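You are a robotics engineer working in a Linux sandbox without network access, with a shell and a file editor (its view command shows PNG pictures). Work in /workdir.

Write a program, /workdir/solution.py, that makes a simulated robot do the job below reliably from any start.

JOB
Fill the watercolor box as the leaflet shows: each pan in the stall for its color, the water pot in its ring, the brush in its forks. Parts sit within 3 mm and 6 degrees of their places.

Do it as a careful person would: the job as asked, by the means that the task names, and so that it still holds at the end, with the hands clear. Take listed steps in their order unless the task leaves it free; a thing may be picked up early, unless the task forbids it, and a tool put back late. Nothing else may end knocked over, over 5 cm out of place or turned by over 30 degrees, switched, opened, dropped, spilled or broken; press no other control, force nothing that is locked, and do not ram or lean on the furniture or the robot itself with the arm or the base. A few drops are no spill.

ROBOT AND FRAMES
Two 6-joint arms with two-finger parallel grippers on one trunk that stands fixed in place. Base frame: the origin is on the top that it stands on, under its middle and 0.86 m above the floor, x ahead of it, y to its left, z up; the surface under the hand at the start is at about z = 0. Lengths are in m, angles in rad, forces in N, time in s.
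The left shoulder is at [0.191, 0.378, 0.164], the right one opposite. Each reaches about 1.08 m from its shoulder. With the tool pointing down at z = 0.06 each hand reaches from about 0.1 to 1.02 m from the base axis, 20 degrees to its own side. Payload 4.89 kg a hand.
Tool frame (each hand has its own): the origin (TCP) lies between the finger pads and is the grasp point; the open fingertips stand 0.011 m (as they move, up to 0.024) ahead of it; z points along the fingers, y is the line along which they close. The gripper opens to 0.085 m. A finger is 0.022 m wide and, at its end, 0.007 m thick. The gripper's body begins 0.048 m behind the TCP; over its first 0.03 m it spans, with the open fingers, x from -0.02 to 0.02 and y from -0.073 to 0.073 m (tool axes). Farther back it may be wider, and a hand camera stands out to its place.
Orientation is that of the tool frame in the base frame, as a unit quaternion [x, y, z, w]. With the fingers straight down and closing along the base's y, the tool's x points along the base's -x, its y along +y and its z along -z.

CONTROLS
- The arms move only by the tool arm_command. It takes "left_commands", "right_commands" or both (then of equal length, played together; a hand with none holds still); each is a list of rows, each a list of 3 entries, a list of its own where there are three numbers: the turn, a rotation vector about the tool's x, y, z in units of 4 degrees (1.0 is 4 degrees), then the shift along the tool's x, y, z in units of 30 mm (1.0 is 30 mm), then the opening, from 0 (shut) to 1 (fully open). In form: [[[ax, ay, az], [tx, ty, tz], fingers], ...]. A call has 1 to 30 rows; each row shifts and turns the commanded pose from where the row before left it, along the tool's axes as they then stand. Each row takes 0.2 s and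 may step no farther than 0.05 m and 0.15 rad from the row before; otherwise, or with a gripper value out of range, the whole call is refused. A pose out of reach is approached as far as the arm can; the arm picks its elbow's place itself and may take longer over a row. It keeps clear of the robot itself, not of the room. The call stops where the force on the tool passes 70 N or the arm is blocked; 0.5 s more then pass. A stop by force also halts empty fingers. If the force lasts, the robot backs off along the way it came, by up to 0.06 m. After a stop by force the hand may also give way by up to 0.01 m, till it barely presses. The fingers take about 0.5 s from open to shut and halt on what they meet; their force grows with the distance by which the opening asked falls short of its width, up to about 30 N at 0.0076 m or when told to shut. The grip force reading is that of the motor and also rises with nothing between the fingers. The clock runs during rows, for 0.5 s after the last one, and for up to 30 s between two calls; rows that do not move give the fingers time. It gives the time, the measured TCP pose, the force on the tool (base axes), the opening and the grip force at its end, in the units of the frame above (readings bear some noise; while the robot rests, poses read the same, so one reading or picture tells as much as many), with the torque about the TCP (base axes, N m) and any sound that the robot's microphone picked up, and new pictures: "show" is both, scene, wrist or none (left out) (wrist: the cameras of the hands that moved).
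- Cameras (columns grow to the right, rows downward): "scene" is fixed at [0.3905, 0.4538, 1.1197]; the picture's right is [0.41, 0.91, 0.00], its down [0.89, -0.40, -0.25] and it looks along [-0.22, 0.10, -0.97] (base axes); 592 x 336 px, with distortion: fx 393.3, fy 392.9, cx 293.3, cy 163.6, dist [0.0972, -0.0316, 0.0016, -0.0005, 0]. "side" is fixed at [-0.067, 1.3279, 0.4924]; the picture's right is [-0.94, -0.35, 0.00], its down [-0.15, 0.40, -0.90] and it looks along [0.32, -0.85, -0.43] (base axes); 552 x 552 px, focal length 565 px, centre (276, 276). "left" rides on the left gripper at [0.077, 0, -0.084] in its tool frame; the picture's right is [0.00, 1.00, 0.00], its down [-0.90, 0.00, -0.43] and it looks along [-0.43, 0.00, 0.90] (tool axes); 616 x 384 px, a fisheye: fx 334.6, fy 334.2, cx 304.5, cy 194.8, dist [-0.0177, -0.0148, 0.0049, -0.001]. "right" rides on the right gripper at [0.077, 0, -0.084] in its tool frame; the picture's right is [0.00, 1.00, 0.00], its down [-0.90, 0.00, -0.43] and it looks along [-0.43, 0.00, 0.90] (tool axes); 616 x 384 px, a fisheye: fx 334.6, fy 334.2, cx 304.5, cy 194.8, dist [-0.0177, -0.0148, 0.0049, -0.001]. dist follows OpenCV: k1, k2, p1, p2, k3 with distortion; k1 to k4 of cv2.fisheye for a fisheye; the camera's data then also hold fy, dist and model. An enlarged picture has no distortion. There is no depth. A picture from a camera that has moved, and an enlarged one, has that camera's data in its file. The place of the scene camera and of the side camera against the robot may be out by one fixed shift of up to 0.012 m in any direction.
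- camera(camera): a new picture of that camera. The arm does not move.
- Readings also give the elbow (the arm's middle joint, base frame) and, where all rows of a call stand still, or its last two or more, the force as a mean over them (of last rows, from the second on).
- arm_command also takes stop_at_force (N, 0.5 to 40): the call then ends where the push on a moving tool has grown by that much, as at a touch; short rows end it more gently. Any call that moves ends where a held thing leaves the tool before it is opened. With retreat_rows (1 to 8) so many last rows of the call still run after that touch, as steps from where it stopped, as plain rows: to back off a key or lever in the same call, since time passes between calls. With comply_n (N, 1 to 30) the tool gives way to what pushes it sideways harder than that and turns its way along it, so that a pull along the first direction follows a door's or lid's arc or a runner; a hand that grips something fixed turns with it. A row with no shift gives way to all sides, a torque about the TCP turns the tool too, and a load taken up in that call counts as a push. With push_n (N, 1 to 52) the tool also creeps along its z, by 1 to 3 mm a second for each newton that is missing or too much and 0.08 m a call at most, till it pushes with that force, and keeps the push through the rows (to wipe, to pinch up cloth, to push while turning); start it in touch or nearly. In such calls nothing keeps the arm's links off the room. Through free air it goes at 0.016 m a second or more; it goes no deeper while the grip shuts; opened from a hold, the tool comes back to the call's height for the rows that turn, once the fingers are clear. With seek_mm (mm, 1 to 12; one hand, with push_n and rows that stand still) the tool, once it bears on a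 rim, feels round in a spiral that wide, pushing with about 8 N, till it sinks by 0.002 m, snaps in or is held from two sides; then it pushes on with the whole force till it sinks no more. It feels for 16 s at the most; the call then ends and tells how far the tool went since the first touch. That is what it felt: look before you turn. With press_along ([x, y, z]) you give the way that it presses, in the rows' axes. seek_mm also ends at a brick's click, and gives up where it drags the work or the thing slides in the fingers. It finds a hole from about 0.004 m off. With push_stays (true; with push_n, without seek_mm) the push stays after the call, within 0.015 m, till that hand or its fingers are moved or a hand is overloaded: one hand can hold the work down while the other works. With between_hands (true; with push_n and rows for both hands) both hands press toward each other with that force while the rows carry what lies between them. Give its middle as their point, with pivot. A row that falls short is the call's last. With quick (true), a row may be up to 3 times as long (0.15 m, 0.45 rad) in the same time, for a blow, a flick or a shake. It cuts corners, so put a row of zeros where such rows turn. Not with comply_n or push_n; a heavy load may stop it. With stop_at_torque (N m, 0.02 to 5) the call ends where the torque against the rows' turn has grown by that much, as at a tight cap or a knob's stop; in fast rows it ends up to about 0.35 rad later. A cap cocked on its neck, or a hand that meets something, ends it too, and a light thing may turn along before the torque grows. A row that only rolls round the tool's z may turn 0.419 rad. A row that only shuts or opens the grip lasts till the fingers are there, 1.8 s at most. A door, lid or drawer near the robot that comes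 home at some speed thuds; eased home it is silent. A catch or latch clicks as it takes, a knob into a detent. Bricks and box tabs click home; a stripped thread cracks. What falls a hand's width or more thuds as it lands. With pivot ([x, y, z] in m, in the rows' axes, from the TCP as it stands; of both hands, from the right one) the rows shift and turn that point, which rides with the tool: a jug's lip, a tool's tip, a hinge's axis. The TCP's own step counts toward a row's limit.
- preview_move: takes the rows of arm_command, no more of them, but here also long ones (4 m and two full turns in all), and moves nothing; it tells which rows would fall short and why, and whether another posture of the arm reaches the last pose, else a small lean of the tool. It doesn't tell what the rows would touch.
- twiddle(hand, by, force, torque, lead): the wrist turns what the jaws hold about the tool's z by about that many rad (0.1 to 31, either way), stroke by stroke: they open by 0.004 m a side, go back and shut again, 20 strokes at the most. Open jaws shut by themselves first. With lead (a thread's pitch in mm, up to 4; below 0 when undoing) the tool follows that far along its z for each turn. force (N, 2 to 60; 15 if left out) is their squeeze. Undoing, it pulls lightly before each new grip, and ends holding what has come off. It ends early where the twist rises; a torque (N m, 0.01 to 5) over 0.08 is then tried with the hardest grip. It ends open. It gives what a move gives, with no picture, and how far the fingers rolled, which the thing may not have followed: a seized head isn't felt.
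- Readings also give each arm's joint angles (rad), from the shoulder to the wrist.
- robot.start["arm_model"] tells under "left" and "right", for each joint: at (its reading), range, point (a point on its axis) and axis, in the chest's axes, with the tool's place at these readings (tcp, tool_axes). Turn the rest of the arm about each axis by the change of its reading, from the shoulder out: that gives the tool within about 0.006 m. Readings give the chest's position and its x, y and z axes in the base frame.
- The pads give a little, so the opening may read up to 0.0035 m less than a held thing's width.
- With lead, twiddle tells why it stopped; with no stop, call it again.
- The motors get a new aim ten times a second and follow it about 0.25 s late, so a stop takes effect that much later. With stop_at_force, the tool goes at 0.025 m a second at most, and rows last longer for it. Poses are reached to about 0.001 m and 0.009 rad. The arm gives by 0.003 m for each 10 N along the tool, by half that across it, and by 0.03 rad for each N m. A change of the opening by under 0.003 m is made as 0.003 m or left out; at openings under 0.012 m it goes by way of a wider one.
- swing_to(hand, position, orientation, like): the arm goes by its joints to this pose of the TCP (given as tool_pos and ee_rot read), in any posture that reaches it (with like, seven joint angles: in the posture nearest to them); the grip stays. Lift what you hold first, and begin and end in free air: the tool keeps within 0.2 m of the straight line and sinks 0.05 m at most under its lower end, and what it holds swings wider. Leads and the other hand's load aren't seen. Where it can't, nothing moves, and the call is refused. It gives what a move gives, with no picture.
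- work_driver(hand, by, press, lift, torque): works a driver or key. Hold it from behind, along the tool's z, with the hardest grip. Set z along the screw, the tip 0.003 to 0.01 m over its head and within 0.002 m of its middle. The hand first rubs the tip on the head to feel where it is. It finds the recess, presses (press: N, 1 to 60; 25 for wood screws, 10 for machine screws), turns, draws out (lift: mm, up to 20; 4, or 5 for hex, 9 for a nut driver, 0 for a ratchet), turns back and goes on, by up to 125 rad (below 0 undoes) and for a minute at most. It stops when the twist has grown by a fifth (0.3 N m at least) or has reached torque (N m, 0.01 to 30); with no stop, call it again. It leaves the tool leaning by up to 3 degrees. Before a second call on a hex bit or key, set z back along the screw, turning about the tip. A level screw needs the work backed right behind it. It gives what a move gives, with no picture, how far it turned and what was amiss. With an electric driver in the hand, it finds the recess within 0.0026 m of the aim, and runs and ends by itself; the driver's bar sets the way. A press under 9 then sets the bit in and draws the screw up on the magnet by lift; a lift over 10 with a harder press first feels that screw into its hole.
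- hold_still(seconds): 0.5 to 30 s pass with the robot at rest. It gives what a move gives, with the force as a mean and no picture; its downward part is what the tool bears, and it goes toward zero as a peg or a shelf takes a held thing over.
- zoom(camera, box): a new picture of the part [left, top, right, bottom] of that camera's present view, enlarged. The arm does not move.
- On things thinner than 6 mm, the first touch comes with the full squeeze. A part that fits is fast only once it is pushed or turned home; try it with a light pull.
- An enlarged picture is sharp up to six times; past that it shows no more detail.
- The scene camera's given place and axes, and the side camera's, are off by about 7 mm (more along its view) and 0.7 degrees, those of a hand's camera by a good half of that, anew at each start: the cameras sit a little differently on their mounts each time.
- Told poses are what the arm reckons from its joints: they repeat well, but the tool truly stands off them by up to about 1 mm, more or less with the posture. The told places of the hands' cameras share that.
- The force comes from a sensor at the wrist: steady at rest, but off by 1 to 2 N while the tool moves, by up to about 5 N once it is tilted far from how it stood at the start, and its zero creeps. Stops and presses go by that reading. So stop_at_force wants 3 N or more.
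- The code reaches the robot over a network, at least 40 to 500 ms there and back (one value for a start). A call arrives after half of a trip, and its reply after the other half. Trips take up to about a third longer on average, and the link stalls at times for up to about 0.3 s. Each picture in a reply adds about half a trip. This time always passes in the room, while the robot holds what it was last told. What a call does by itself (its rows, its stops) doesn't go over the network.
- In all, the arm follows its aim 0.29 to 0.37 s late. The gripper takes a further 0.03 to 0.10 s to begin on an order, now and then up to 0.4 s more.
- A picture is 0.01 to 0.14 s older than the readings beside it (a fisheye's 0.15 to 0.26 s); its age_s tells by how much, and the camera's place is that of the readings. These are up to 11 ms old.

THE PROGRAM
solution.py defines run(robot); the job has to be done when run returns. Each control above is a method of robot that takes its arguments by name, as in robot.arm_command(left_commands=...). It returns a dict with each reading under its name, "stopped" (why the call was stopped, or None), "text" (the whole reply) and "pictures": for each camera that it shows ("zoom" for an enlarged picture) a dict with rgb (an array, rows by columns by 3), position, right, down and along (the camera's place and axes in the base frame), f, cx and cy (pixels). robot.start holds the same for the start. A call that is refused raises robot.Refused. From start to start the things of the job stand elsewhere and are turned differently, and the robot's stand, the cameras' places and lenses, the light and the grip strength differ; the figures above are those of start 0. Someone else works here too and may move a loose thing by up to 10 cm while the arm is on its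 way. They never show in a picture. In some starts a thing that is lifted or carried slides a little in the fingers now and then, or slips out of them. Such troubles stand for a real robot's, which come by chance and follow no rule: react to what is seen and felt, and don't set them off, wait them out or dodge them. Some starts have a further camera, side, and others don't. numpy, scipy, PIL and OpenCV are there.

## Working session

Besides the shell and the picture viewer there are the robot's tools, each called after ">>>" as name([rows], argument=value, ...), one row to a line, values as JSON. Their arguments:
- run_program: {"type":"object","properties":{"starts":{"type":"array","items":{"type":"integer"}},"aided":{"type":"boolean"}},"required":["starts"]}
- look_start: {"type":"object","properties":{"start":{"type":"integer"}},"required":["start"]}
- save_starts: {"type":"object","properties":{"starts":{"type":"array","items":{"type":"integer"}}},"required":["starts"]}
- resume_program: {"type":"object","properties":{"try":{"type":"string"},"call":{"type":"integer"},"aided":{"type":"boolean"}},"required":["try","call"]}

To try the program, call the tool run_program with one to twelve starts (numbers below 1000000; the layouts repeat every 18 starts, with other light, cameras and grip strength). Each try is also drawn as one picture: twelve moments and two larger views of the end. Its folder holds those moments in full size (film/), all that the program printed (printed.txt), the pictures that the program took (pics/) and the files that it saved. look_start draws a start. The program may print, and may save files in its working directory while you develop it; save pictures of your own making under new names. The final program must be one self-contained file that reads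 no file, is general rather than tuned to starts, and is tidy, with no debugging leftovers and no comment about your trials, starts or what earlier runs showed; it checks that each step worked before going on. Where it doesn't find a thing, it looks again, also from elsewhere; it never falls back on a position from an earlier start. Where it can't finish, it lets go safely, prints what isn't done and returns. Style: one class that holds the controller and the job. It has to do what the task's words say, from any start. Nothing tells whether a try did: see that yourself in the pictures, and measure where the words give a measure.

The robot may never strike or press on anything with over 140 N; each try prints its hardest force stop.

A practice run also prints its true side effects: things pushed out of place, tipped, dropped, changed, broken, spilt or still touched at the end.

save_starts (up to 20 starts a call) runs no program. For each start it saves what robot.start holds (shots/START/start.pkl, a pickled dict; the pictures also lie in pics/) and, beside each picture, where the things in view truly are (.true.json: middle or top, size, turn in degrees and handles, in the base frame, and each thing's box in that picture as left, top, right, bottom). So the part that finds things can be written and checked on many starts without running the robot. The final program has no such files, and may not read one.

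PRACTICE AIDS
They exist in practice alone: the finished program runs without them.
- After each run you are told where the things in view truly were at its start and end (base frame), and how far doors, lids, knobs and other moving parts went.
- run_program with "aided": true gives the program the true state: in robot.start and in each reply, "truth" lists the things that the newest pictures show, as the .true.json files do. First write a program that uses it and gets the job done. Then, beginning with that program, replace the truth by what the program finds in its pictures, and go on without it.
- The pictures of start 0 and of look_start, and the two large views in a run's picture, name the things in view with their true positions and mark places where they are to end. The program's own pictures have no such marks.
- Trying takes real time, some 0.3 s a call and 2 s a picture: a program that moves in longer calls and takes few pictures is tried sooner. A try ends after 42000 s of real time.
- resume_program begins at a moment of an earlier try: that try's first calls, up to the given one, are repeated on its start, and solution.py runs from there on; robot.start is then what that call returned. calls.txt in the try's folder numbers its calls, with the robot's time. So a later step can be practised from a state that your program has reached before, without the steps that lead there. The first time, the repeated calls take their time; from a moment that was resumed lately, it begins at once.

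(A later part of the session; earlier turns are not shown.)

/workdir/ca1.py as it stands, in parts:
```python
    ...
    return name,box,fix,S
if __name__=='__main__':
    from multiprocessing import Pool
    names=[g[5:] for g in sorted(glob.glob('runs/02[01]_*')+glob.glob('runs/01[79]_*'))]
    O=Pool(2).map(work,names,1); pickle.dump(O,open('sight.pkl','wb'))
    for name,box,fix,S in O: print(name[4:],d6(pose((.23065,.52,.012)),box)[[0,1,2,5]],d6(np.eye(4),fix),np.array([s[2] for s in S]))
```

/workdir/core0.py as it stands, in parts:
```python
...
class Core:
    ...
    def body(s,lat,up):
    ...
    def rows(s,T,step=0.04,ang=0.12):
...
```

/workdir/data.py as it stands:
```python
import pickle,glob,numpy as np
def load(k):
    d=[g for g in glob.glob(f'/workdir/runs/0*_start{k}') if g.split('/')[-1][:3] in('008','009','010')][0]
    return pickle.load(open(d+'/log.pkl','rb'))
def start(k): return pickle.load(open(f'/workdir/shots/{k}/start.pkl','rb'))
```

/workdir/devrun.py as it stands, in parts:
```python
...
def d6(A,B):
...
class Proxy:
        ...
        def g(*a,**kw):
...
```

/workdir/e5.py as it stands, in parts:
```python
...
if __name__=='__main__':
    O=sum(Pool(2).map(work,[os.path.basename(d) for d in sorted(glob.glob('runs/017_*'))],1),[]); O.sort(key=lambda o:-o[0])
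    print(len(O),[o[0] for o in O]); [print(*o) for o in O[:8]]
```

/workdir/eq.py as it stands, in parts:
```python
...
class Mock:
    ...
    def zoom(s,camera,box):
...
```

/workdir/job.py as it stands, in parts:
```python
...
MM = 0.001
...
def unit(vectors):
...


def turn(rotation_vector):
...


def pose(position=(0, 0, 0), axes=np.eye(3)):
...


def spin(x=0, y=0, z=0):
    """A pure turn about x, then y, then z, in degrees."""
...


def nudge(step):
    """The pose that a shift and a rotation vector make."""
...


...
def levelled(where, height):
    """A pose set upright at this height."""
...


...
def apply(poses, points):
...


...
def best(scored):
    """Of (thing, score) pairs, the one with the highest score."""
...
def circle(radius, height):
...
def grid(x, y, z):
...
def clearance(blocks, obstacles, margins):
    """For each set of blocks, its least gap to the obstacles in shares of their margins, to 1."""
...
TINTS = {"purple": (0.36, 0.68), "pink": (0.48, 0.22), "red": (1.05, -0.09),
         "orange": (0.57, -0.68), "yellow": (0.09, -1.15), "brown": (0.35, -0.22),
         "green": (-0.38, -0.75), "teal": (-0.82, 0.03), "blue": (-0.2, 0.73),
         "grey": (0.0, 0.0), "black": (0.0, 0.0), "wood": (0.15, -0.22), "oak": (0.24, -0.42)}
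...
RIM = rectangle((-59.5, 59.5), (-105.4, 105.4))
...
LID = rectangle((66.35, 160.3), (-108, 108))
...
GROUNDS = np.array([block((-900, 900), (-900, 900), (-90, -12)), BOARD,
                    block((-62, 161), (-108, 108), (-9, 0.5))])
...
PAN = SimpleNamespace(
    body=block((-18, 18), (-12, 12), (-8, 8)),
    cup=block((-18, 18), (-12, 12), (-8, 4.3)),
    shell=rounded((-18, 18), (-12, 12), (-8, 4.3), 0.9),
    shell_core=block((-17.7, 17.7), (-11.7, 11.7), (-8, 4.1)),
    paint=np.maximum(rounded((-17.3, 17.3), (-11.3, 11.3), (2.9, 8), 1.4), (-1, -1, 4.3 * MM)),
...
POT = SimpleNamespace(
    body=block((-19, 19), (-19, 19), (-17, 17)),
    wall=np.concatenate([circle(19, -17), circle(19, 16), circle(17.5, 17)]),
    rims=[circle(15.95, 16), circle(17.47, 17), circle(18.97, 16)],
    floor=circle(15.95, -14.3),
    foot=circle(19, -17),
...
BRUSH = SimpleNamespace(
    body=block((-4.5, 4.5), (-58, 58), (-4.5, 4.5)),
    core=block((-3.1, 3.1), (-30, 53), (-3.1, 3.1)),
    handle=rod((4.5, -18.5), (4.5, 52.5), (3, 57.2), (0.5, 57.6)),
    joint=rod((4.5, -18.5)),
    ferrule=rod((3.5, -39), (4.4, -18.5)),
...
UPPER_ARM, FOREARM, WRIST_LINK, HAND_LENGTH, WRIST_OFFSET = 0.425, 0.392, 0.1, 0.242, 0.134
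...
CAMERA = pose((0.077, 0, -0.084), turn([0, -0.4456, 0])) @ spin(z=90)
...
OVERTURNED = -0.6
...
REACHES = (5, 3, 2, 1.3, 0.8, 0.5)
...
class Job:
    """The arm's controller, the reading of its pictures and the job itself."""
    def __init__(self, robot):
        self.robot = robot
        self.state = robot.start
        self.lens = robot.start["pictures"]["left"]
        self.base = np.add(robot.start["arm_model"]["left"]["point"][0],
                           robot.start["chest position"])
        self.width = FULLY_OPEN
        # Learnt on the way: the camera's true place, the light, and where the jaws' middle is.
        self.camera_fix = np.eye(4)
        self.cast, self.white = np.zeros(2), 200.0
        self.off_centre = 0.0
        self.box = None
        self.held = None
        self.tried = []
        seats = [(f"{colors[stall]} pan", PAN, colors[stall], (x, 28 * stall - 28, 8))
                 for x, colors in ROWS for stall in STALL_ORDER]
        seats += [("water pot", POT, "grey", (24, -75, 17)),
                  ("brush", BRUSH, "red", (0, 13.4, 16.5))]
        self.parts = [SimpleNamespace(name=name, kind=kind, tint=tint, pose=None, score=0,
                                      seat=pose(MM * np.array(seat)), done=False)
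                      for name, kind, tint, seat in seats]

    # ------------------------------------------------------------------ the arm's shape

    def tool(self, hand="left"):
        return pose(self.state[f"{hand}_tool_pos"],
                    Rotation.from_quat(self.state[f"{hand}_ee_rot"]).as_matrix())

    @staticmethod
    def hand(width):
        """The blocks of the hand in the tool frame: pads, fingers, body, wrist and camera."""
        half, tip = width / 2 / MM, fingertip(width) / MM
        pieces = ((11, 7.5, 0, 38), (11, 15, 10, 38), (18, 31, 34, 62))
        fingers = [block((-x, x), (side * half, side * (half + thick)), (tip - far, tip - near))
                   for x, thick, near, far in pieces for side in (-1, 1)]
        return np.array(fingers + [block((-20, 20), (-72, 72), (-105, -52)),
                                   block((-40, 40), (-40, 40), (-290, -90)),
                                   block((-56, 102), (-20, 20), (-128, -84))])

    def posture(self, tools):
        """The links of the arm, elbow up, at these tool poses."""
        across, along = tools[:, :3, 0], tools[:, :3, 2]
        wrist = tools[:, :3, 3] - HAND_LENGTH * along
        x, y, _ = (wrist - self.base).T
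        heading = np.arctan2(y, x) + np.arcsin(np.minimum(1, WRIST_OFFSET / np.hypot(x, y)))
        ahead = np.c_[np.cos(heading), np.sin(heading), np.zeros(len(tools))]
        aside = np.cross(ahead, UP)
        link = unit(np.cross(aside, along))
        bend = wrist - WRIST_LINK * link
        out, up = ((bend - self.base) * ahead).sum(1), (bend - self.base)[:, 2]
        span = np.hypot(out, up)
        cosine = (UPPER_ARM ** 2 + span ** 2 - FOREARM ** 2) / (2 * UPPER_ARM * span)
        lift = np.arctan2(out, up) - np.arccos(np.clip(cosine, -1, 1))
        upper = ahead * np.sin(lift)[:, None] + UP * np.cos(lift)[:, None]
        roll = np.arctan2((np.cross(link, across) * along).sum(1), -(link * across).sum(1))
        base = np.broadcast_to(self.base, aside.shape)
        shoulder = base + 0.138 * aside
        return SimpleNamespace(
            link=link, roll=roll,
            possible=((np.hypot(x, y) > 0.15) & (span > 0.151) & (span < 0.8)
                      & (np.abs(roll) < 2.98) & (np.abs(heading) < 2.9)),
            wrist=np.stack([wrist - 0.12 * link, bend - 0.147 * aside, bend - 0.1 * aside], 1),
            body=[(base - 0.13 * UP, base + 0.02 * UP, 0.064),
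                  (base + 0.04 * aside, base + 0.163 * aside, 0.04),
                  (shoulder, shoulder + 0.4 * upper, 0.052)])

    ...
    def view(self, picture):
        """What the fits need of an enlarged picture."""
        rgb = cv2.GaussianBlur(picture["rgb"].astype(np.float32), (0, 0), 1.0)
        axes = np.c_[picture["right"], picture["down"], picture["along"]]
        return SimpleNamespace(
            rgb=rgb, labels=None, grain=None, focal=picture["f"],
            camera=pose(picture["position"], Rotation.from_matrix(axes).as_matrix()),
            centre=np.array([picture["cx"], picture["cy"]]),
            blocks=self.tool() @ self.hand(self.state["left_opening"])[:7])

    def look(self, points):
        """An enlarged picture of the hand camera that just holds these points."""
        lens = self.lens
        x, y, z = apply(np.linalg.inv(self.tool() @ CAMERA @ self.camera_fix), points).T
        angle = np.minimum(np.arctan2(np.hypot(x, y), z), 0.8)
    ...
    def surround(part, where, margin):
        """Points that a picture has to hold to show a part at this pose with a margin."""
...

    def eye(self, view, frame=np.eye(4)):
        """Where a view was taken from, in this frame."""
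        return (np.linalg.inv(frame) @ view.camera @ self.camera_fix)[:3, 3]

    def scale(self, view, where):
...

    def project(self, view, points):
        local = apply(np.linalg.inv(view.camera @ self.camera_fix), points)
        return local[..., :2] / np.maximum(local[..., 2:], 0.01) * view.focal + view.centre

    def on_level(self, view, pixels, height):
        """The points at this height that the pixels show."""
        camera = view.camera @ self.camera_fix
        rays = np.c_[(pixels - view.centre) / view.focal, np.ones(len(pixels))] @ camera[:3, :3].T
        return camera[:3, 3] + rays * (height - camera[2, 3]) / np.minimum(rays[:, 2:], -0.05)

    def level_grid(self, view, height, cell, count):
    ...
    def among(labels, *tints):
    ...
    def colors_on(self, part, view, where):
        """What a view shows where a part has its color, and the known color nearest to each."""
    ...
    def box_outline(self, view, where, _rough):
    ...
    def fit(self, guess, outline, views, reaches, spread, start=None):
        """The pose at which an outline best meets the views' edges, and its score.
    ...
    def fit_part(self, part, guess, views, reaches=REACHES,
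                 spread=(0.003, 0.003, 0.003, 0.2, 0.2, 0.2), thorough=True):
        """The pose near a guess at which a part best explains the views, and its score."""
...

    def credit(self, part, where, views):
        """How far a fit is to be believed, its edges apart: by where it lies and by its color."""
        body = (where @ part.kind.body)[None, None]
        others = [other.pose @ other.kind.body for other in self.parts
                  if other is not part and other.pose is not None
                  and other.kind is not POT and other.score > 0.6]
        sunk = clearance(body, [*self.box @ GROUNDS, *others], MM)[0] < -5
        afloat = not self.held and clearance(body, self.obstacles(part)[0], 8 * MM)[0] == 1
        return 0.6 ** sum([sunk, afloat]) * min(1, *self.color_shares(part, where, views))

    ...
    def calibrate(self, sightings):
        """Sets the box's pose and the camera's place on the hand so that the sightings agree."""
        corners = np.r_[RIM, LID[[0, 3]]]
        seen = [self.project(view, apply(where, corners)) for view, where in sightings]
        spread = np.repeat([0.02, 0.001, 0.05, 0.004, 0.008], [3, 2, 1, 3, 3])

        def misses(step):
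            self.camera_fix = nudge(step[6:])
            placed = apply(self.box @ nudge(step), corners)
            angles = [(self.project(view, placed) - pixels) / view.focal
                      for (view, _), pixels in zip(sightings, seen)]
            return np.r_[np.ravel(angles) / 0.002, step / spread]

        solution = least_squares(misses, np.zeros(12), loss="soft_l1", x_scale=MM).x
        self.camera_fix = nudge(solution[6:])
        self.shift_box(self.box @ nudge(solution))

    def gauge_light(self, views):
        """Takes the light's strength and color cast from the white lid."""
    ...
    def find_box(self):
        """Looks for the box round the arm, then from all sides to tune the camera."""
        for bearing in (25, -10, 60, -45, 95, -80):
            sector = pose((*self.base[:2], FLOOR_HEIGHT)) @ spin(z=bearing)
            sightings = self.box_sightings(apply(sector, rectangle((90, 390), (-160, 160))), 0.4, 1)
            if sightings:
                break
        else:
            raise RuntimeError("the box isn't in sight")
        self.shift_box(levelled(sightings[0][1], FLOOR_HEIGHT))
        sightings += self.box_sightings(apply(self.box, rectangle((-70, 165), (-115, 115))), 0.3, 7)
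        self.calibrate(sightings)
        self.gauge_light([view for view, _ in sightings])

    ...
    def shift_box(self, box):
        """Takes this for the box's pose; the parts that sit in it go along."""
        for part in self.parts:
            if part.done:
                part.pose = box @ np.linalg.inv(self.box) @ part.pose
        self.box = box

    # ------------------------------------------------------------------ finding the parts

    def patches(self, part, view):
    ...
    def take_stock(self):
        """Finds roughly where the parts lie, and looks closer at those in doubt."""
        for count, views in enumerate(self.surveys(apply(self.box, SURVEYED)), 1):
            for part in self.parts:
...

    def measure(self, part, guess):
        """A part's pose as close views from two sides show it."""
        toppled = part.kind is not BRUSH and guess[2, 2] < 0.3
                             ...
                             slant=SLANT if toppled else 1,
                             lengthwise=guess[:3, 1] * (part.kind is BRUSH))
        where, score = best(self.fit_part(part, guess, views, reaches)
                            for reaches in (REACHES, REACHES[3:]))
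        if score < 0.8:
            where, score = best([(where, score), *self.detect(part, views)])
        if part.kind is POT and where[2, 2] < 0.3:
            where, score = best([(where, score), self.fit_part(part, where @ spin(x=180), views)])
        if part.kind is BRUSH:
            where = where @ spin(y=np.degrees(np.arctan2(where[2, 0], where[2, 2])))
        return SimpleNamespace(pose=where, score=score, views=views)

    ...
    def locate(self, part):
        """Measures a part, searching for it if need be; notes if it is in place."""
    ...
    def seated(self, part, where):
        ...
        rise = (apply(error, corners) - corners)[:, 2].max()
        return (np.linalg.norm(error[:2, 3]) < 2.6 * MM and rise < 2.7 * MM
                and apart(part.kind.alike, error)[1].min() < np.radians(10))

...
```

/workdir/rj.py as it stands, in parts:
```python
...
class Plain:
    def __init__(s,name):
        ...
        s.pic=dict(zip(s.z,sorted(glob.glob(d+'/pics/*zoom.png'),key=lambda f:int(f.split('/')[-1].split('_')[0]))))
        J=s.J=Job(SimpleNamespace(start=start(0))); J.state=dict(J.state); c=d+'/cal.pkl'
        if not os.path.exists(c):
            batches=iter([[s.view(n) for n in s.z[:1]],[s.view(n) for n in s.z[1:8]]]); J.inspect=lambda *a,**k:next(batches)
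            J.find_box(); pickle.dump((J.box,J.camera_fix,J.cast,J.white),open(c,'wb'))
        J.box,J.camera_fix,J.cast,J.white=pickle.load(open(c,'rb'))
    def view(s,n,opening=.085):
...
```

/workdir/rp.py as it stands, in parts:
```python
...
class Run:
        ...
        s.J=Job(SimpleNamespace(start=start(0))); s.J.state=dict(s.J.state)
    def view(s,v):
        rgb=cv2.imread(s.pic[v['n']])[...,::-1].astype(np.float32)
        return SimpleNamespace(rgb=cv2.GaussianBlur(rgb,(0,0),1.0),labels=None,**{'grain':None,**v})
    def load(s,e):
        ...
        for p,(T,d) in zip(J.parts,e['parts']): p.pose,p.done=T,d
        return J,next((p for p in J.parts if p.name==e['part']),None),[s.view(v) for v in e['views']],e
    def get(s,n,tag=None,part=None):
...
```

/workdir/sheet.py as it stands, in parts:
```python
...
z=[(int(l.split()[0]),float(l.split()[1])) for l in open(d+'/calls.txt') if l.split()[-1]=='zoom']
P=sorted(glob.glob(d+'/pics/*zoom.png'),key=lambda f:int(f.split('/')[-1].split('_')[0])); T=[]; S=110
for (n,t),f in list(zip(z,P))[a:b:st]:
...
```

```bash
cd /workdir && export OMP_NUM_THREADS=1 OPENBLAS_NUM_THREADS=1; cat > ca2.py <<'E'
from rj import *
from devrun import d6,yl
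O={o[0]:o for o in pickle.load(open('sight.pkl','rb'))}
TRUE=pose((.23065,.52,.012))
def solve(name,verbose=False,**kw):
    _,box,fix,S=O[name]; R=Plain(name); J=R.J; corners=np.r_[RIM,LID[[0,3]]]; J.camera_fix=np.eye(4)
    sight=[(R.view(n),T) for n,T,sc in S if sc>.7]; seen=[J.project(v,apply(T,corners)) for v,T in sight]; B=levelled(S[0][1],.012)
    spread=np.repeat([0.02,0.001,0.05,0.004,0.008],[3,2,1,3,3])
    def misses(step):
        J.camera_fix=nudge(step[6:]); placed=apply(B@nudge(step),corners)
        return np.r_[np.ravel([(J.project(v,placed)-px)/v.focal for (v,_),px in zip(sight,seen)])/.002,step/spread]
    r=least_squares(misses,np.zeros(12),**kw)
    return r,d6(TRUE,B@nudge(r.x)),d6(np.eye(4),nudge(r.x[6:]))
if __name__=='__main__':
    for kw in (dict(loss='soft_l1',x_scale=MM),dict(x_scale=MM),dict(method='lm')):
        r,b,f=solve('021_start239',**kw); print(kw,r.status,r.nfev,round(r.cost,1),b,f)
    print([ (n[-3:],round(solve(n,x_scale=MM)[0].cost)) for n in O])
E
python ca2.py
```

```text
{'loss': 'soft_l1', 'x_scale': 0.001} 2 10 36.9 [-0.1 -2.9  1.3 -0.1 -0.   0.8] [-1.1  4.1 -1.1 -0.2  0.1 -0.4]
{'x_scale': 0.001} 2 8 60.0 [-0.1 -2.9  1.3 -0.1 -0.   0.7] [-1.2  4.1 -0.9 -0.2  0.1 -0.3]
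{'method': 'lm'} 2 5 60.0 [-0.1 -2.9  1.3 -0.1 -0.   0.7] [-1.2  4.1 -0.9 -0.2  0.1 -0.3]
[('200', 4), ('201', 8), ('202', 10), ('203', 8), ('204', 8), ('205', 4), ('206', 7), ('207', 4), ('208', 5), ('209', 7), ('210', 7), ('211', 3), ('212', 19), ('213', 7), ('214', 7), ('215', 11), ('216', 6), ('217', 5), ('218', 8), ('219', 4), ('220', 3), ('221', 4), ('222', 5), ('223', 4), ('224', 6), ('225', 6), ('226', 5), ('227', 5), ('228', 7), ('229', 5), ('230', 10), ('231', 8), ('232', 7), ('233', 5), ('234', 3), ('235', 6), ('236', 6), ('237', 8), ('238', 5), ('239', 60), ('240', 15), ('241', 7)]
```

```bash
cd /workdir && export OMP_NUM_THREADS=1 OPENBLAS_NUM_THREADS=1; python - <<'E'
from ca2 import *
for name in ('021_start239','019_start212','021_start240'):
    full=O[name]
    for k in range(1,8):
        O[name]=(*full[:3],[s for i,s in enumerate(full[3]) if i!=k]); r,b,f=solve(name,x_scale=MM)
        if name.endswith('239') or r.cost<8: print(name[-3:],'without',full[3][k][0],round(r.cost,1),b,f)
    O[name]=full
name='021_start239'; R=Plain(name); J=R.J; J.camera_fix=np.eye(4); ims=[]
for n,T,sc in O[name][3][4:]:
    v=R.view(n); im=v.rgb.clip(0,255).astype('uint8').copy()
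    for pts,_,_ in J.box_outline(v,T,False):
        for x in J.project(v,apply(T,pts)): cv2.circle(im,tuple(np.int32(x*16)),24,(255,0,255),-1,cv2.LINE_AA,4)
    k=min(560/im.shape[1],400/im.shape[0]); im=cv2.resize(im,None,fx=k,fy=k,interpolation=cv2.INTER_AREA); c=np.zeros((400,560,3),'uint8'); c[:im.shape[0],:im.shape[1]]=im[:400,:560]; ims.append(c); print(n,d6(TRUE,T))
cv2.imwrite('viz/a.png',np.vstack([np.hstack(ims[:2]),np.hstack(ims[2:])])[...,::-1])
E
sed -n '1,18p' runs/021_start239/calls.txt | tr '\n' ';'
```

```text
239 without 5 59.5 [-0.1 -3.   1.3 -0.1 -0.   0.7] [-1.2  4.1 -0.8 -0.2  0.1 -0.3]
239 without 7 58.1 [-0.1 -3.   1.3 -0.1 -0.   0.7] [-1.1  4.  -0.8 -0.1  0.1 -0.3]
239 without 9 47.8 [ 0.1 -3.   1.4 -0.  -0.   0.8] [-2.   3.5 -0.9 -0.3  0.2 -0.3]
239 without 11 55.6 [-0.1 -3.   1.4 -0.1 -0.   0.7] [-1.1  4.2 -1.1 -0.1  0.1 -0.3]
239 without 13 32.3 [-0.4 -3.   1.1 -0.1 -0.   0.6] [-1.9  4.  -1.1 -0.2  0.2 -0.2]
239 without 15 48.5 [-0.2 -2.7  1.3 -0.1 -0.   0.6] [-1.4  4.  -0.8 -0.2  0.1 -0.2]
239 without 17 37.7 [-0.  -2.8  1.2 -0.1  0.   0.8] [-0.4  4.3 -0.9 -0.1  0.  -0.3]
11 [-1.7 -6.7  2.2 -0.3 -0.2  0.5]
13 [ 3.4 -5.3  3.8 -0.2 -0.2  0.6]
15 [ 3.4 -3.6 -2.8  0.1  0.   0.2]
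17 [-0.9 -5.2 -4.1 -0.1 -0.3  0.2]
1 3.7 s arm_command;2 5.9 s arm_command;3 6.1 s zoom;4 8.9 s arm_command;5 9.2 s zoom;6 12.8 s arm_command;7 13.1 s zoom;8 16.4 s arm_command;9 16.6 s zoom;10 23.5 s arm_command;11 23.8 s zoom;12 27.1 s arm_command;13 27.4 s zoom;14 32.2 s arm_command;15 32.5 s zoom;16 36.0 s arm_command;17 36.3 s zoom;18 45.4 s arm_command;
```

View /workdir/viz/a.png

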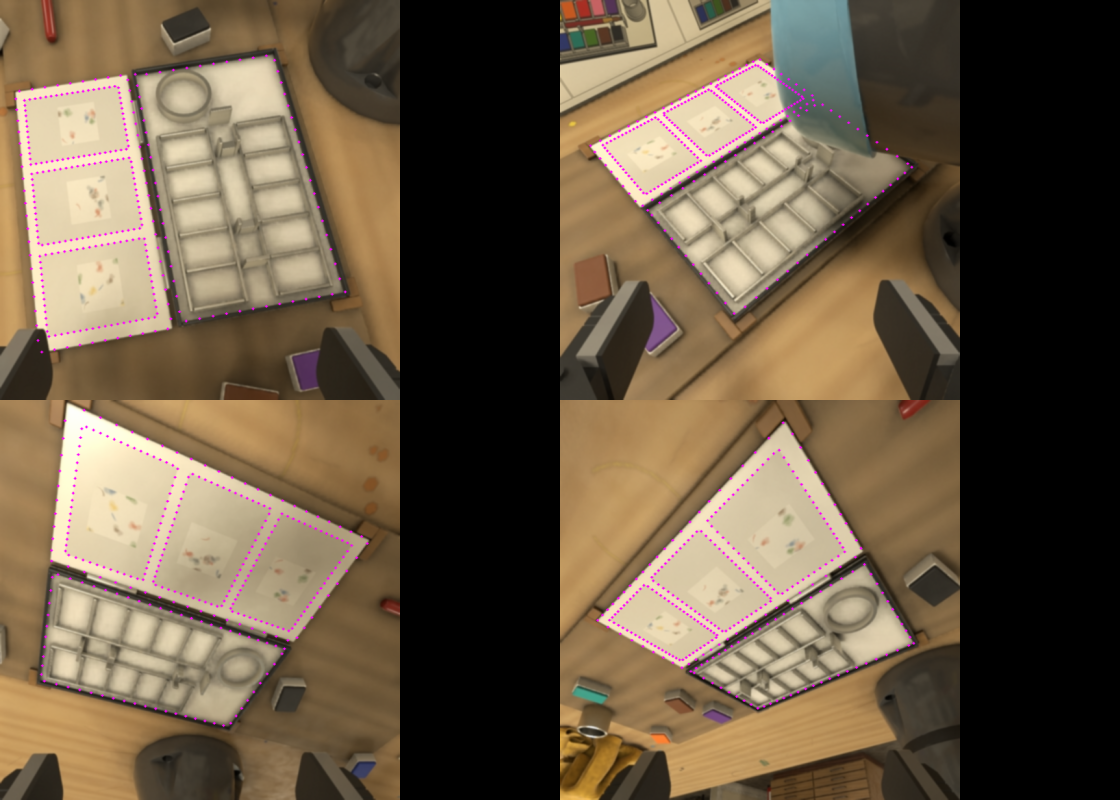

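```bash
cd /workdir && export OMP_NUM_THREADS=1 OPENBLAS_NUM_THREADS=1; cat > ca3.py <<'E'
from ca2 import *
def axes(J,T):
    a=J.posture(T[None]); wrist=T[:3,3]-HAND_LENGTH*T[:3,2]; link=a.link[0]; sh,el=a.body[2][0][0],a.body[2][1][0]; el=sh+(el-sh)*.425/.4; aside=unit(sh-J.base)
    return [(sh,aside),(el,aside),(wrist-.1*link,aside),(wrist,link)]
def bent(ax,d):
    M=np.eye(4)
    for (p,a),x in zip(ax,d): M=M@pose(p)@pose(axes=turn(a*x))@pose(-p)
    return M
def solve2(name,sj=.003):
    _,box,fix,S=O[name]; R=Plain(name); J=R.J; corners=np.r_[RIM,LID[[0,3]]]; J.camera_fix=np.eye(4)
    sight=[(R.view(n),T) for n,T,sc in S if sc>.7]; seen=[J.project(v,apply(T,corners)) for v,T in sight]; B=levelled(S[0][1],.012)
    AX=[axes(J,v.camera@np.linalg.inv(CAMERA)) for v,_ in sight]
    spread=np.repeat([0.02,0.001,0.05,0.004,0.008,sj],[3,2,1,3,3,4])
    def misses(step):
        J.camera_fix=nudge(step[6:]); placed=apply(B@nudge(step),corners)
        return np.r_[np.ravel([(J.project(v,apply(np.linalg.inv(bent(ax,step[12:])),placed))-px)/v.focal for (v,_),px,ax in zip(sight,seen,AX)])/.002,step/spread]
    r=least_squares(misses,np.zeros(16),x_scale=MM)
    return r,d6(TRUE,B@nudge(r.x)),np.degrees(r.x[12:])
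if __name__=='__main__':
  for name in ['021_start239','019_start212','021_start240','019_start215','021_start230','017_start202','021_start237']:
    r,b,j=solve2(name); print(name[-3:],round(solve(name,x_scale=MM)[0].cost,1),'->',round(r.cost,1),b,j)
E
python ca3.py
```

```text
239 60.0 -> 3.7 [ 0.2 -1.1  0.5 -0.  -0.   0.1] [0.04 0.02 0.15 0.14]
212 19.0 -> 11.2 [ 0.9  0.5 -0.5  0.  -0.   0.1] [ 0.01  0.    0.08 -0.1 ]
240 14.9 -> 10.2 [ 0.7  0.4 -0.2 -0.   0.  -0.2] [-0.02  0.01  0.03 -0.1 ]
215 11.2 -> 3.9 [ 1.1 -0.8 -0.3  0.   0.  -0. ] [-0.11 -0.03  0.09 -0.07]
230 9.5 -> 6.6 [ 0.8 -0.6 -0.4 -0.   0.   0.1] [-0.03 -0.01  0.06 -0.07]
202 10.4 -> 8.5 [-1.2 -0.9 -0.4 -0.1  0.  -0.1] [-0.05 -0.08  0.17  0.01]
237 7.6 -> 5.1 [ 0.3 -0.7  0.1  0.   0.  -0.1] [-0.02 -0.01 -0.    0.05]
```

```bash
cd /workdir && python - <<'E'
s=open('job.py').read()
def rep(a,b):
    global s
    assert s.count(a)==1,(s.count(a),a)
    s=s.replace(a,b)
rep('''        # Learnt on the way: the camera's true place, the light, and where the jaws' middle is.
        self.camera_fix = np.eye(4)
''','''        # Learnt on the way: how the camera and the joints are out, the light, the jaws' middle.
        self.camera_fix, self.joint_errors = np.eye(4), np.zeros(4)
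''')
rep('''    def tool(self, hand="left"):
        return pose(self.state[f"{hand}_tool_pos"],
                    Rotation.from_quat(self.state[f"{hand}_ee_rot"]).as_matrix())
''','''    def tool(self, hand="left"):
        told = pose(self.state[f"{hand}_tool_pos"],
                    Rotation.from_quat(self.state[f"{hand}_ee_rot"]).as_matrix())
        return self.trued(told) if hand == "left" else told

    def trued(self, told):
        """Where the tool stands, given the pose that the arm reckons from its joints."""
        error = np.eye(4)
        for (point, axis), angle in zip(self.posture(told[None]).joints, self.joint_errors):
            error = error @ pose(point[0], turn(angle * axis[0])) @ pose(-point[0])
        return error @ told
''')
rep('''            link=link, roll=roll,
''','''            link=link, roll=roll,
            joints=[(shoulder, aside), (shoulder + UPPER_ARM * upper, aside), (bend, aside),
                    (wrist, link)],
''')
rep('''        axes = np.c_[picture["right"], picture["down"], picture["along"]]
        return SimpleNamespace(
            rgb=rgb, labels=None, grain=None, focal=picture["f"],
            camera=pose(picture["position"], Rotation.from_matrix(axes).as_matrix()),
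            centre=np.array([picture["cx"], picture["cy"]]),
            blocks=self.tool() @ self.hand(self.state["left_opening"])[:7])
''','''        axes = np.c_[picture["right"], picture["down"], picture["along"]]
        told = pose(picture["position"], Rotation.from_matrix(axes).as_matrix())
        return SimpleNamespace(
            rgb=rgb, labels=None, grain=None, told=told, camera=self.camera(told),
            focal=picture["f"], centre=np.array([picture["cx"], picture["cy"]]),
            blocks=self.tool() @ self.hand(self.state["left_opening"])[:7])

    def camera(self, told):
        """Where the hand camera stands, given the pose that its picture tells."""
        return self.trued(told @ np.linalg.inv(CAMERA)) @ CAMERA @ self.camera_fix
''')
rep('''    def eye(self, view, frame=np.eye(4)):
        """Where a view was taken from, in this frame."""
        return (np.linalg.inv(frame) @ view.camera @ self.camera_fix)[:3, 3]
''','''    @staticmethod
    def eye(view, frame=np.eye(4)):
        """Where a view was taken from, in this frame."""
        return (np.linalg.inv(frame) @ view.camera)[:3, 3]
''')
rep('''    def project(self, view, points):
        local = apply(np.linalg.inv(view.camera @ self.camera_fix), points)
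''','''    @staticmethod
    def project(view, points):
        local = apply(np.linalg.inv(view.camera), points)
''')
rep('''    def on_level(self, view, pixels, height):
        """The points at this height that the pixels show."""
        camera = view.camera @ self.camera_fix
        rays = np.c_[(pixels - view.centre) / view.focal, np.ones(len(pixels))] @ camera[:3, :3].T
        return camera[:3, 3] + rays * (height - camera[2, 3]) / np.minimum(rays[:, 2:], -0.05)
''','''    @staticmethod
    def on_level(view, pixels, height):
        """The points at this height that the pixels show."""
        axes, eye = view.camera[:3, :3], view.camera[:3, 3]
        rays = np.c_[(pixels - view.centre) / view.focal, np.ones(len(pixels))] @ axes.T
        return eye + rays * (height - eye[2]) / np.minimum(rays[:, 2:], -0.05)
''')
rep('''        """Sets the box's pose and the camera's place on the hand so that the sightings agree."""
        corners = np.r_[RIM, LID[[0, 3]]]
        seen = [self.project(view, apply(where, corners)) for view, where in sightings]
        spread = np.repeat([0.02, 0.001, 0.05, 0.004, 0.008], [3, 2, 1, 3, 3])

        def misses(step):
            self.camera_fix = nudge(step[6:])
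            placed = apply(self.box @ nudge(step), corners)
            angles = [(self.project(view, placed) - pixels) / view.focal
                      for (view, _), pixels in zip(sightings, seen)]
            return np.r_[np.ravel(angles) / 0.002, step / spread]

        solution = least_squares(misses, np.zeros(12), loss="soft_l1", x_scale=MM).x
        self.camera_fix = nudge(solution[6:])
        self.shift_box(self.box @ nudge(solution))
''','''        """Sets the box's pose and the camera's and joints' errors so that the sightings agree."""
        corners = np.r_[RIM, LID[[0, 3]]]
        seen = [self.project(view, apply(where, corners)) for view, where in sightings]
        spread = np.repeat([0.02, 0.001, 0.05, 0.004, 0.008, 0.0015], [3, 2, 1, 3, 3, 4])

        def assume(step):
            self.camera_fix, self.joint_errors = nudge(step[6:12]), step[12:]
            for view, _ in sightings:
                view.camera = self.camera(view.told)
            return self.box @ nudge(step[:6])

        def misses(step):
            placed = apply(assume(step), corners)
            angles = [(self.project(view, placed) - pixels) / view.focal
                      for (view, _), pixels in zip(sightings, seen)]
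            return np.r_[np.ravel(angles) / 0.002, step / spread]

        solution = least_squares(misses, np.zeros(16), loss="soft_l1", x_scale=MM).x
        self.shift_box(assume(solution))
''')
rep('''then from all sides to tune the camera."""''','''then from all sides to calibrate."""''')
open('job.py','w').write(s)
E
grep -n "camera_fix" job.py | cut -c1-110; cat > ca4.py <<'E'
"""held-out test of the calibration: does the look from the hover agree with the two measuring views; do fits agree with the truth"""
import sys,importlib,glob,json,pickle,re,numpy as np,cv2,types
from data import start,load
from devrun import d6
from job import *
O={o[0]:o for o in pickle.load(open('sight.pkl','rb'))}
SRC=open('job.py').read()
def module(sj):
    m=types.ModuleType('m'); exec(SRC.replace('0.008, 0.0015]','0.008, %g]'%sj),m.__dict__); return m
SJ=(1e-6,.001,.0015,.003); M=[module(x) for x in SJ]
def work(name):
    d='runs/'+name; z=[int(l.split()[0]) for l in open(d+'/calls.txt') if l.split()[-1]=='zoom']
    pic=dict(zip(z,sorted(glob.glob(d+'/pics/*zoom.png'),key=lambda f:int(f.split('/')[-1].split('_')[0])))); log=pickle.load(open(d+'/log.pkl','rb')); out=[]
    rgb={}
    for m in M:
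        J=m.Job(SimpleNamespace(start=start(0)))
        def view(v):
            n=v['n']
            if n not in rgb: rgb[n]=cv2.GaussianBlur(cv2.imread(pic[n])[...,::-1].astype(np.float32),(0,0),1.)
            return SimpleNamespace(**{**v,'rgb':rgb[n],'labels':None,'grain':None,'told':v['camera'],'camera':J.camera(v['camera'])})
        S=[(view(e['views'][0]),e['res'][0]) for e in log if e['tag']=='spot' and e['res'][1]>.7][:8]
        J.box=levelled(S[0][1],.012); J.calibrate(S); J.gauge_light([v for v,_ in S]); last=None; rows=[]; hold=[]
        for e in log:
            p=next((p for p in J.parts if p.name==e['part']),None)
            if e['tag']=='measure': last=e
            if e['tag']=='pick' and p.kind is m.PAN and last['part']==e['part'] and e['res'][1]>.8 and last['res'][1]>.85:
                T,sc=J.fit_part(p,last['res'][0],[view(v) for v in last['views']],REACHES[2:])
                v=view(e['views'][0]); T2,s2=J.fit_part(p,T,[v],REACHES[2:],(.002,.002,.0001,.02,.02,.02))
                rows.append(np.r_[np.linalg.norm(d6(T,T2)[:2]),(T[2,3]*1000-16) if abs(T[2,3]-.016)<.002 and T[2,2]>.998 else np.nan])
        out.append(np.array(rows))
    return out
if __name__=='__main__':
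    from multiprocessing import Pool
    names=[g[5:] for g in sorted(glob.glob('runs/020_*')+glob.glob('runs/017_*')) if glob.glob(g+'/log.pkl')]
    R=Pool(2).map(work,names,1)
    for k,x in enumerate(SJ):
        A=np.concatenate([r[k] for r in R]); print(x,len(A),'hover disagreement mm',np.quantile(A[:,0],[.5,.9,.99]).round(2),'height error rms',np.sqrt(np.nanmean(A[:,1]**2)).round(2))
E
export OMP_NUM_THREADS=1 OPENBLAS_NUM_THREADS=1; time timeout 575 python ca4.py
```

```text
337:        self.camera_fix, self.joint_errors = np.eye(4), np.zeros(4)
535:        return self.trued(told @ np.linalg.inv(CAMERA)) @ CAMERA @ self.camera_fix
540:        x, y, z = apply(np.linalg.inv(self.tool() @ CAMERA @ self.camera_fix), points).T
993:            self.camera_fix, self.joint_errors = nudge(step[6:12]), step[12:]
1e-06 271 hover disagreement mm [0.5  0.81 1.57] height error rms 0.39
0.001 271 hover disagreement mm [0.45 0.73 1.27] height error rms 0.36
0.0015 271 hover disagreement mm [0.45 0.72 1.14] height error rms 0.37
0.003 271 hover disagreement mm [0.42 0.73 1.02] height error rms 0.45
real	1m33.352s
user	2m49.485s
sys	0m5.066s
```

```bash
cd /workdir && python - <<'E'
s=open('job.py').read()
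def rep(a,b):
    global s
    assert s.count(a)==1,(s.count(a),a)
    s=s.replace(a,b)
rep('''    def credit(self, part, where, views):
        """How far a fit is to be believed, its edges apart: by where it lies and by its color."""
        body = (where @ part.kind.body)[None, None]
        others = [other.pose @ other.kind.body for other in self.parts
                  if other is not part and other.pose is not None
                  and other.kind is not POT and other.score > 0.6]
        sunk = clearance(body, [*self.box @ GROUNDS, *others], MM)[0] < -5
''','''    def rivals(self, part, where):
        """The other parts that are thought to fill the space that a part would at this pose."""
        body = (where @ part.kind.body)[None, None]
        return [other for other in self.parts if other is not part and other.pose is not None
                and clearance(body, [other.pose @ other.kind.body], MM)[0] < -5]

    def credit(self, part, where, views):
        """How far a fit is to be believed, its edges apart: by where it lies and by its color."""
        body = (where @ part.kind.body)[None, None]
        sunk = clearance(body, self.box @ GROUNDS, MM)[0] < -5 or any(
            other.kind is not POT and other.score > 0.6 for other in self.rivals(part, where))
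''')
rep('''        for part in self.parts:
            if part.score < 0.72:
                self.locate(part)
''','''        for part in self.parts:
            if part.score < 0.72:
                self.locate(part)
        for part in self.parts:
            if part.pose is None:
                self.locate(part)
''')
rep('''        """Finds roughly where the parts lie, and looks closer at those in doubt."""''',
'''        """Finds roughly where the parts lie, looks closer at those in doubt, seeks the rest."""''')
rep('''                            for reaches in (REACHES, REACHES[3:]))
        if score < 0.8:
''','''                            for reaches in (REACHES, REACHES[3:]))
        # From afar one part may have been taken for another; then its place is unknown again.
        for other in self.rivals(part, where) if score > 0.4 else []:
            if not other.done and self.fit_part(other, other.pose, views)[1] < 0.5:
                other.pose, other.score = None, 0
                where, score = self.fit_part(part, where, views, REACHES[3:])
        if score < 0.8:
''')
rep("np.linalg.norm(error[:2, 3]) < 2.6 * MM","np.linalg.norm(error[:2, 3]) < 3 * MM")
open('job.py','w').write(s)
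r=open('rj.py').read()
r=r.replace("c=d+'/cal.pkl'","c=d+'/cal2.pkl'").replace("(J.box,J.camera_fix,J.cast,J.white),open","(J.box,J.camera_fix,J.cast,J.white,J.joint_errors),open").replace("J.box,J.camera_fix,J.cast,J.white=pickle","J.box,J.camera_fix,J.cast,J.white,J.joint_errors=pickle")
open('rj.py','w').write(r)
r=open('rp.py').read()
r=r.replace("def view(s,v):","def view(s,v,e):").replace("**{'grain':None,**v})","**{'grain':None,**v,**({} if 'told' in v else {'camera':v['camera']@e['fix']})})").replace("s.view(v) for","s.view(v,e) for")
open('rp.py','w').write(r)
E
awk 'length>100{print FNR": "length}' job.py; export OMP_NUM_THREADS=1 OPENBLAS_NUM_THREADS=1; python - <<'E'
from rj import *
from devrun import d6
R=Plain('021_start240'); J=R.J; o,y=R.part('orange'),R.part('yellow')
o.pose,o.score=pose((.276,.368,.018))@spin(z=-8),.84
J.inspect=lambda *a,**k:[R.view(27),R.view(29)]
m=J.measure(y,pose((.272,.360,.020))@spin(z=-8)); print('yellow',round(m.score,2),'orange forgotten:',o.pose is None)
y.pose,y.score=m.pose,m.score; m=J.measure(o,m.pose); print('orange there',round(m.score,2),'yellow kept:',y.pose is not None)
R=Plain('021_start239'); J=R.J; p=R.part('black'); print('239 box',J.box[:3,3]*1000,np.degrees(J.joint_errors))
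for ns in ((196,198),(214,216),(216,218),(232,234)):
    T,sc=J.fit_part(p,J.box@p.seat,[R.view(k,.028) for k in ns]); print(ns,round(sc,2),d6(J.box@p.seat,T))
for n in (66,207,247,307,350,397,399,401,403):
    T,sc=J.fit(J.box,J.box_outline,[R.view(n,.028)],(2,1,.5),(.002,.002,.0003,.002,.002,.004)); print('box',n,round(sc,2),d6(J.box,T)[:2],end='; ')
E
```

```text
yellow 0.43 orange forgotten: False
orange there 0.26 yellow kept: True
239 box [230.81 518.9   12.61] [0.02 0.03 0.13 0.14]
(196, 198) 0.99 [-1.  -0.1 -1.  -1.2 -0.2 -0. ]
(214, 216) 0.99 [ 0.2  0.1 -0.8 -1.3 -0.2  0.1]
(216, 218) 0.99 [ 0.3  0.3 -1.  -1.1 -0.1  0.1]
(232, 234) 1.0 [ 0.2 -1.2 -0.6 -1.3 -0.3 -0. ]
box 66 0.71 [0.1 0.2]; box 207 0.76 [-0.8  0.1]; box 247 0.67 [-0.1 -0.7]; box 307 0.9 [-0.5  0.5]; box 350 0.81 [-1.4 -0.1]; box 397 0.79 [-1.4 -0.5]; box 399 0.83 [-0.9 -0.2]; box 401 0.86 [-1.1 -0.3]; box 403 0.78 [-1.1  0.1]; 
```

```bash
cd /workdir && python - <<'E'
s=open('job.py').read()
def rep(a,b):
    global s
    assert s.count(a)==1,(s.count(a),a)
    s=s.replace(a,b)
rep('''        # From afar one part may have been taken for another; then its place is unknown again.
        for other in self.rivals(part, where) if score > 0.4 else []:
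            if not other.done and self.fit_part(other, other.pose, views)[1] < 0.5:
                other.pose, other.score = None, 0
                where, score = self.fit_part(part, where, views, REACHES[3:])
''','')
rep('''                             lengthwise=guess[:3, 1] * (part.kind is BRUSH))
''','''                             lengthwise=guess[:3, 1] * (part.kind is BRUSH))
        if views:
            self.check_rivals(part, guess)
''')
rep('''    def measure(self, part, guess):
''','''    def check_rivals(self, part, where):
        """Forgets loose parts that were thought to lie at this pose but don't show from here."""
        for other in self.rivals(part, where):
            if not other.done:
                view = self.look(self.surround(other, other.pose, 15 * MM))
                if self.fit_part(other, other.pose, [view])[1] < 0.4:
                    other.pose, other.score = None, 0

    def measure(self, part, guess):
''')
open('job.py','w').write(s)
E
export OMP_NUM_THREADS=1 OPENBLAS_NUM_THREADS=1; python - <<'E'
from rj import *
R=Plain('021_start240'); J=R.J; o,y=R.part('orange'),R.part('yellow')
for a,b in ((27,29),(29,27),(39,41),(43,45),(51,53),(63,65),(87,89)):
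    o.pose,o.score,y.pose=pose((.276,.368,.018))@spin(z=-8),.84,None
    J.inspect=lambda *x,**k:[R.view(a),R.view(b)]; J.look=lambda p:R.view(b)
    r=J.fit_part(o,o.pose,[R.view(b)])[1]
    m=J.measure(y,pose((.272,.360,.020))@spin(z=-8)); print('orange claim',round(r,2),'forgotten:',o.pose is None,'yellow',round(m.score,2),end=' | ')
    y.pose,y.score=m.pose,m.score; o.pose=None; m=J.measure(o,m.pose); print('orange there',round(m.score,2),'yellow kept:',y.pose is not None)
E
```

```text
orange claim 0.5 forgotten: False yellow 0.43 | orange there 0.26 yellow kept: True
orange claim 0.49 forgotten: False yellow 0.42 | orange there 0.49 yellow kept: False
orange claim 0.21 forgotten: True yellow 1.0 | orange there 0.18 yellow kept: True
orange claim 0.15 forgotten: True yellow 0.99 | orange there 0.26 yellow kept: True
orange claim 0.0 forgotten: True yellow 0.99 | orange there 0.35 yellow kept: True
orange claim 0.01 forgotten: True yellow 1.0 | orange there 0.28 yellow kept: True
orange claim 0.55 forgotten: False yellow 0.47 | orange there 0.31 yellow kept: True
```

```bash
cd /workdir && cat > col3.py <<'E'
from rp import *
import job
names=list(TINTS); PAINTS=[n for n in names if n not in('grey','wood','oak')]
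SIDES=np.r_[grid((-17.3,17.3),range(-9,10,2),[6.5]),grid(range(-15,16,2),(-11.3,11.3),[6.5])]
SK={'now':PAN.skin,'t91':np.r_[grid(range(-12,13,2),range(-6,7,2),[8]),SIDES],'t200':np.r_[grid(range(-12,13),range(-7,8,2),[8]),SIDES]}
def work(name):
    R=Run(name); out=[]; k=0
    for e in R.log:
        if e['tag'] in('pick','measure','measure_hold','review','detect') and e['part'].endswith('pan') and e['res'][1]>.7 and e['res'][0][2,2]>OVERTURNED:
            J,p,V,e=R.load(e); row={}
            for key,sk in SK.items():
                PAN.skin=sk; l=np.concatenate([J.colors_on(p,v,e['res'][0])[1] for v in V]); sh={}
                for t in PAINTS: sh[t]=J.among(l,t).sum()/(.45*(~J.among(l,*{'grey','black'}-{t})).sum()+5)
                own=sh.pop(p.tint); row[key]=(own,*best(sh.items())[::-1])
            out.append((name[-3:],e['n'],e['tag'],p.tint,row))
    return out
if __name__=='__main__':
    from multiprocessing import Pool
    from collections import Counter
    N=[g[5:] for g in sorted(glob.glob('runs/020_*')+glob.glob('runs/01[79]_*')) if glob.glob(g+'/log.pkl')]
    D=sum(Pool(2).map(work,N,1),[]); pickle.dump(D,open('col3.pkl','wb'))
    for tag in('detect','measure','pick','measure_hold','review'):
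        S=[d for d in D if d[2]==tag]
        for key in SK:
            own=np.array([d[4][key][0] for d in S]); oth=np.array([d[4][key][1] for d in S])
            print(tag,key,len(S),'own<1:',(own<1).sum(),'<.7:',(own<.7).sum(),'min %.2f'%own.min(),'| wrong>.5:',(oth>.5).sum(),'>.8:',(oth>.8).sum(),Counter((d[3],d[4][key][2]) for d in S if d[4][key][1]>.8).most_common(3))
E
export OMP_NUM_THREADS=1 OPENBLAS_NUM_THREADS=1; time timeout 575 python col3.py
```

```text
detect now 354 own<1: 0 <.7: 0 min 1.08 | wrong>.5: 52 >.8: 7 [(('yellow', 'orange'), 3), (('orange', 'brown'), 2), (('black', 'brown'), 2)]
detect t91 354 own<1: 0 <.7: 0 min 1.06 | wrong>.5: 21 >.8: 3 [(('black', 'brown'), 2), (('yellow', 'orange'), 1)]
detect t200 354 own<1: 0 <.7: 0 min 1.13 | wrong>.5: 7 >.8: 3 [(('black', 'brown'), 2), (('yellow', 'orange'), 1)]
measure now 710 own<1: 2 <.7: 1 min 0.43 | wrong>.5: 29 >.8: 9 [(('black', 'brown'), 7), (('yellow', 'orange'), 2)]
measure t91 710 own<1: 1 <.7: 1 min 0.53 | wrong>.5: 9 >.8: 9 [(('black', 'brown'), 7), (('yellow', 'orange'), 2)]
measure t200 710 own<1: 1 <.7: 1 min 0.58 | wrong>.5: 9 >.8: 9 [(('black', 'brown'), 7), (('yellow', 'orange'), 2)]
pick now 391 own<1: 0 <.7: 0 min 1.12 | wrong>.5: 28 >.8: 2 [(('black', 'brown'), 2)]
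pick t91 391 own<1: 0 <.7: 0 min 1.38 | wrong>.5: 6 >.8: 2 [(('black', 'brown'), 2)]
pick t200 391 own<1: 0 <.7: 0 min 1.24 | wrong>.5: 3 >.8: 3 [(('black', 'brown'), 2), (('purple', 'pink'), 1)]
measure_hold now 323 own<1: 0 <.7: 0 min 1.07 | wrong>.5: 57 >.8: 2 [(('orange', 'brown'), 1), (('purple', 'black'), 1)]
measure_hold t91 323 own<1: 0 <.7: 0 min 1.34 | wrong>.5: 5 >.8: 0 []
measure_hold t200 323 own<1: 0 <.7: 0 min 1.46 | wrong>.5: 2 >.8: 0 []
review now 295 own<1: 0 <.7: 0 min 1.18 | wrong>.5: 56 >.8: 4 [(('blue', 'black'), 4)]
review t91 295 own<1: 0 <.7: 0 min 1.33 | wrong>.5: 28 >.8: 9 [(('blue', 'black'), 8), (('yellow', 'black'), 1)]
review t200 295 own<1: 0 <.7: 0 min 1.60 | wrong>.5: 26 >.8: 10 [(('blue', 'black'), 9), (('yellow', 'black'), 1)]
real	0m37.342s
user	1m5.358s
sys	0m2.657s
```

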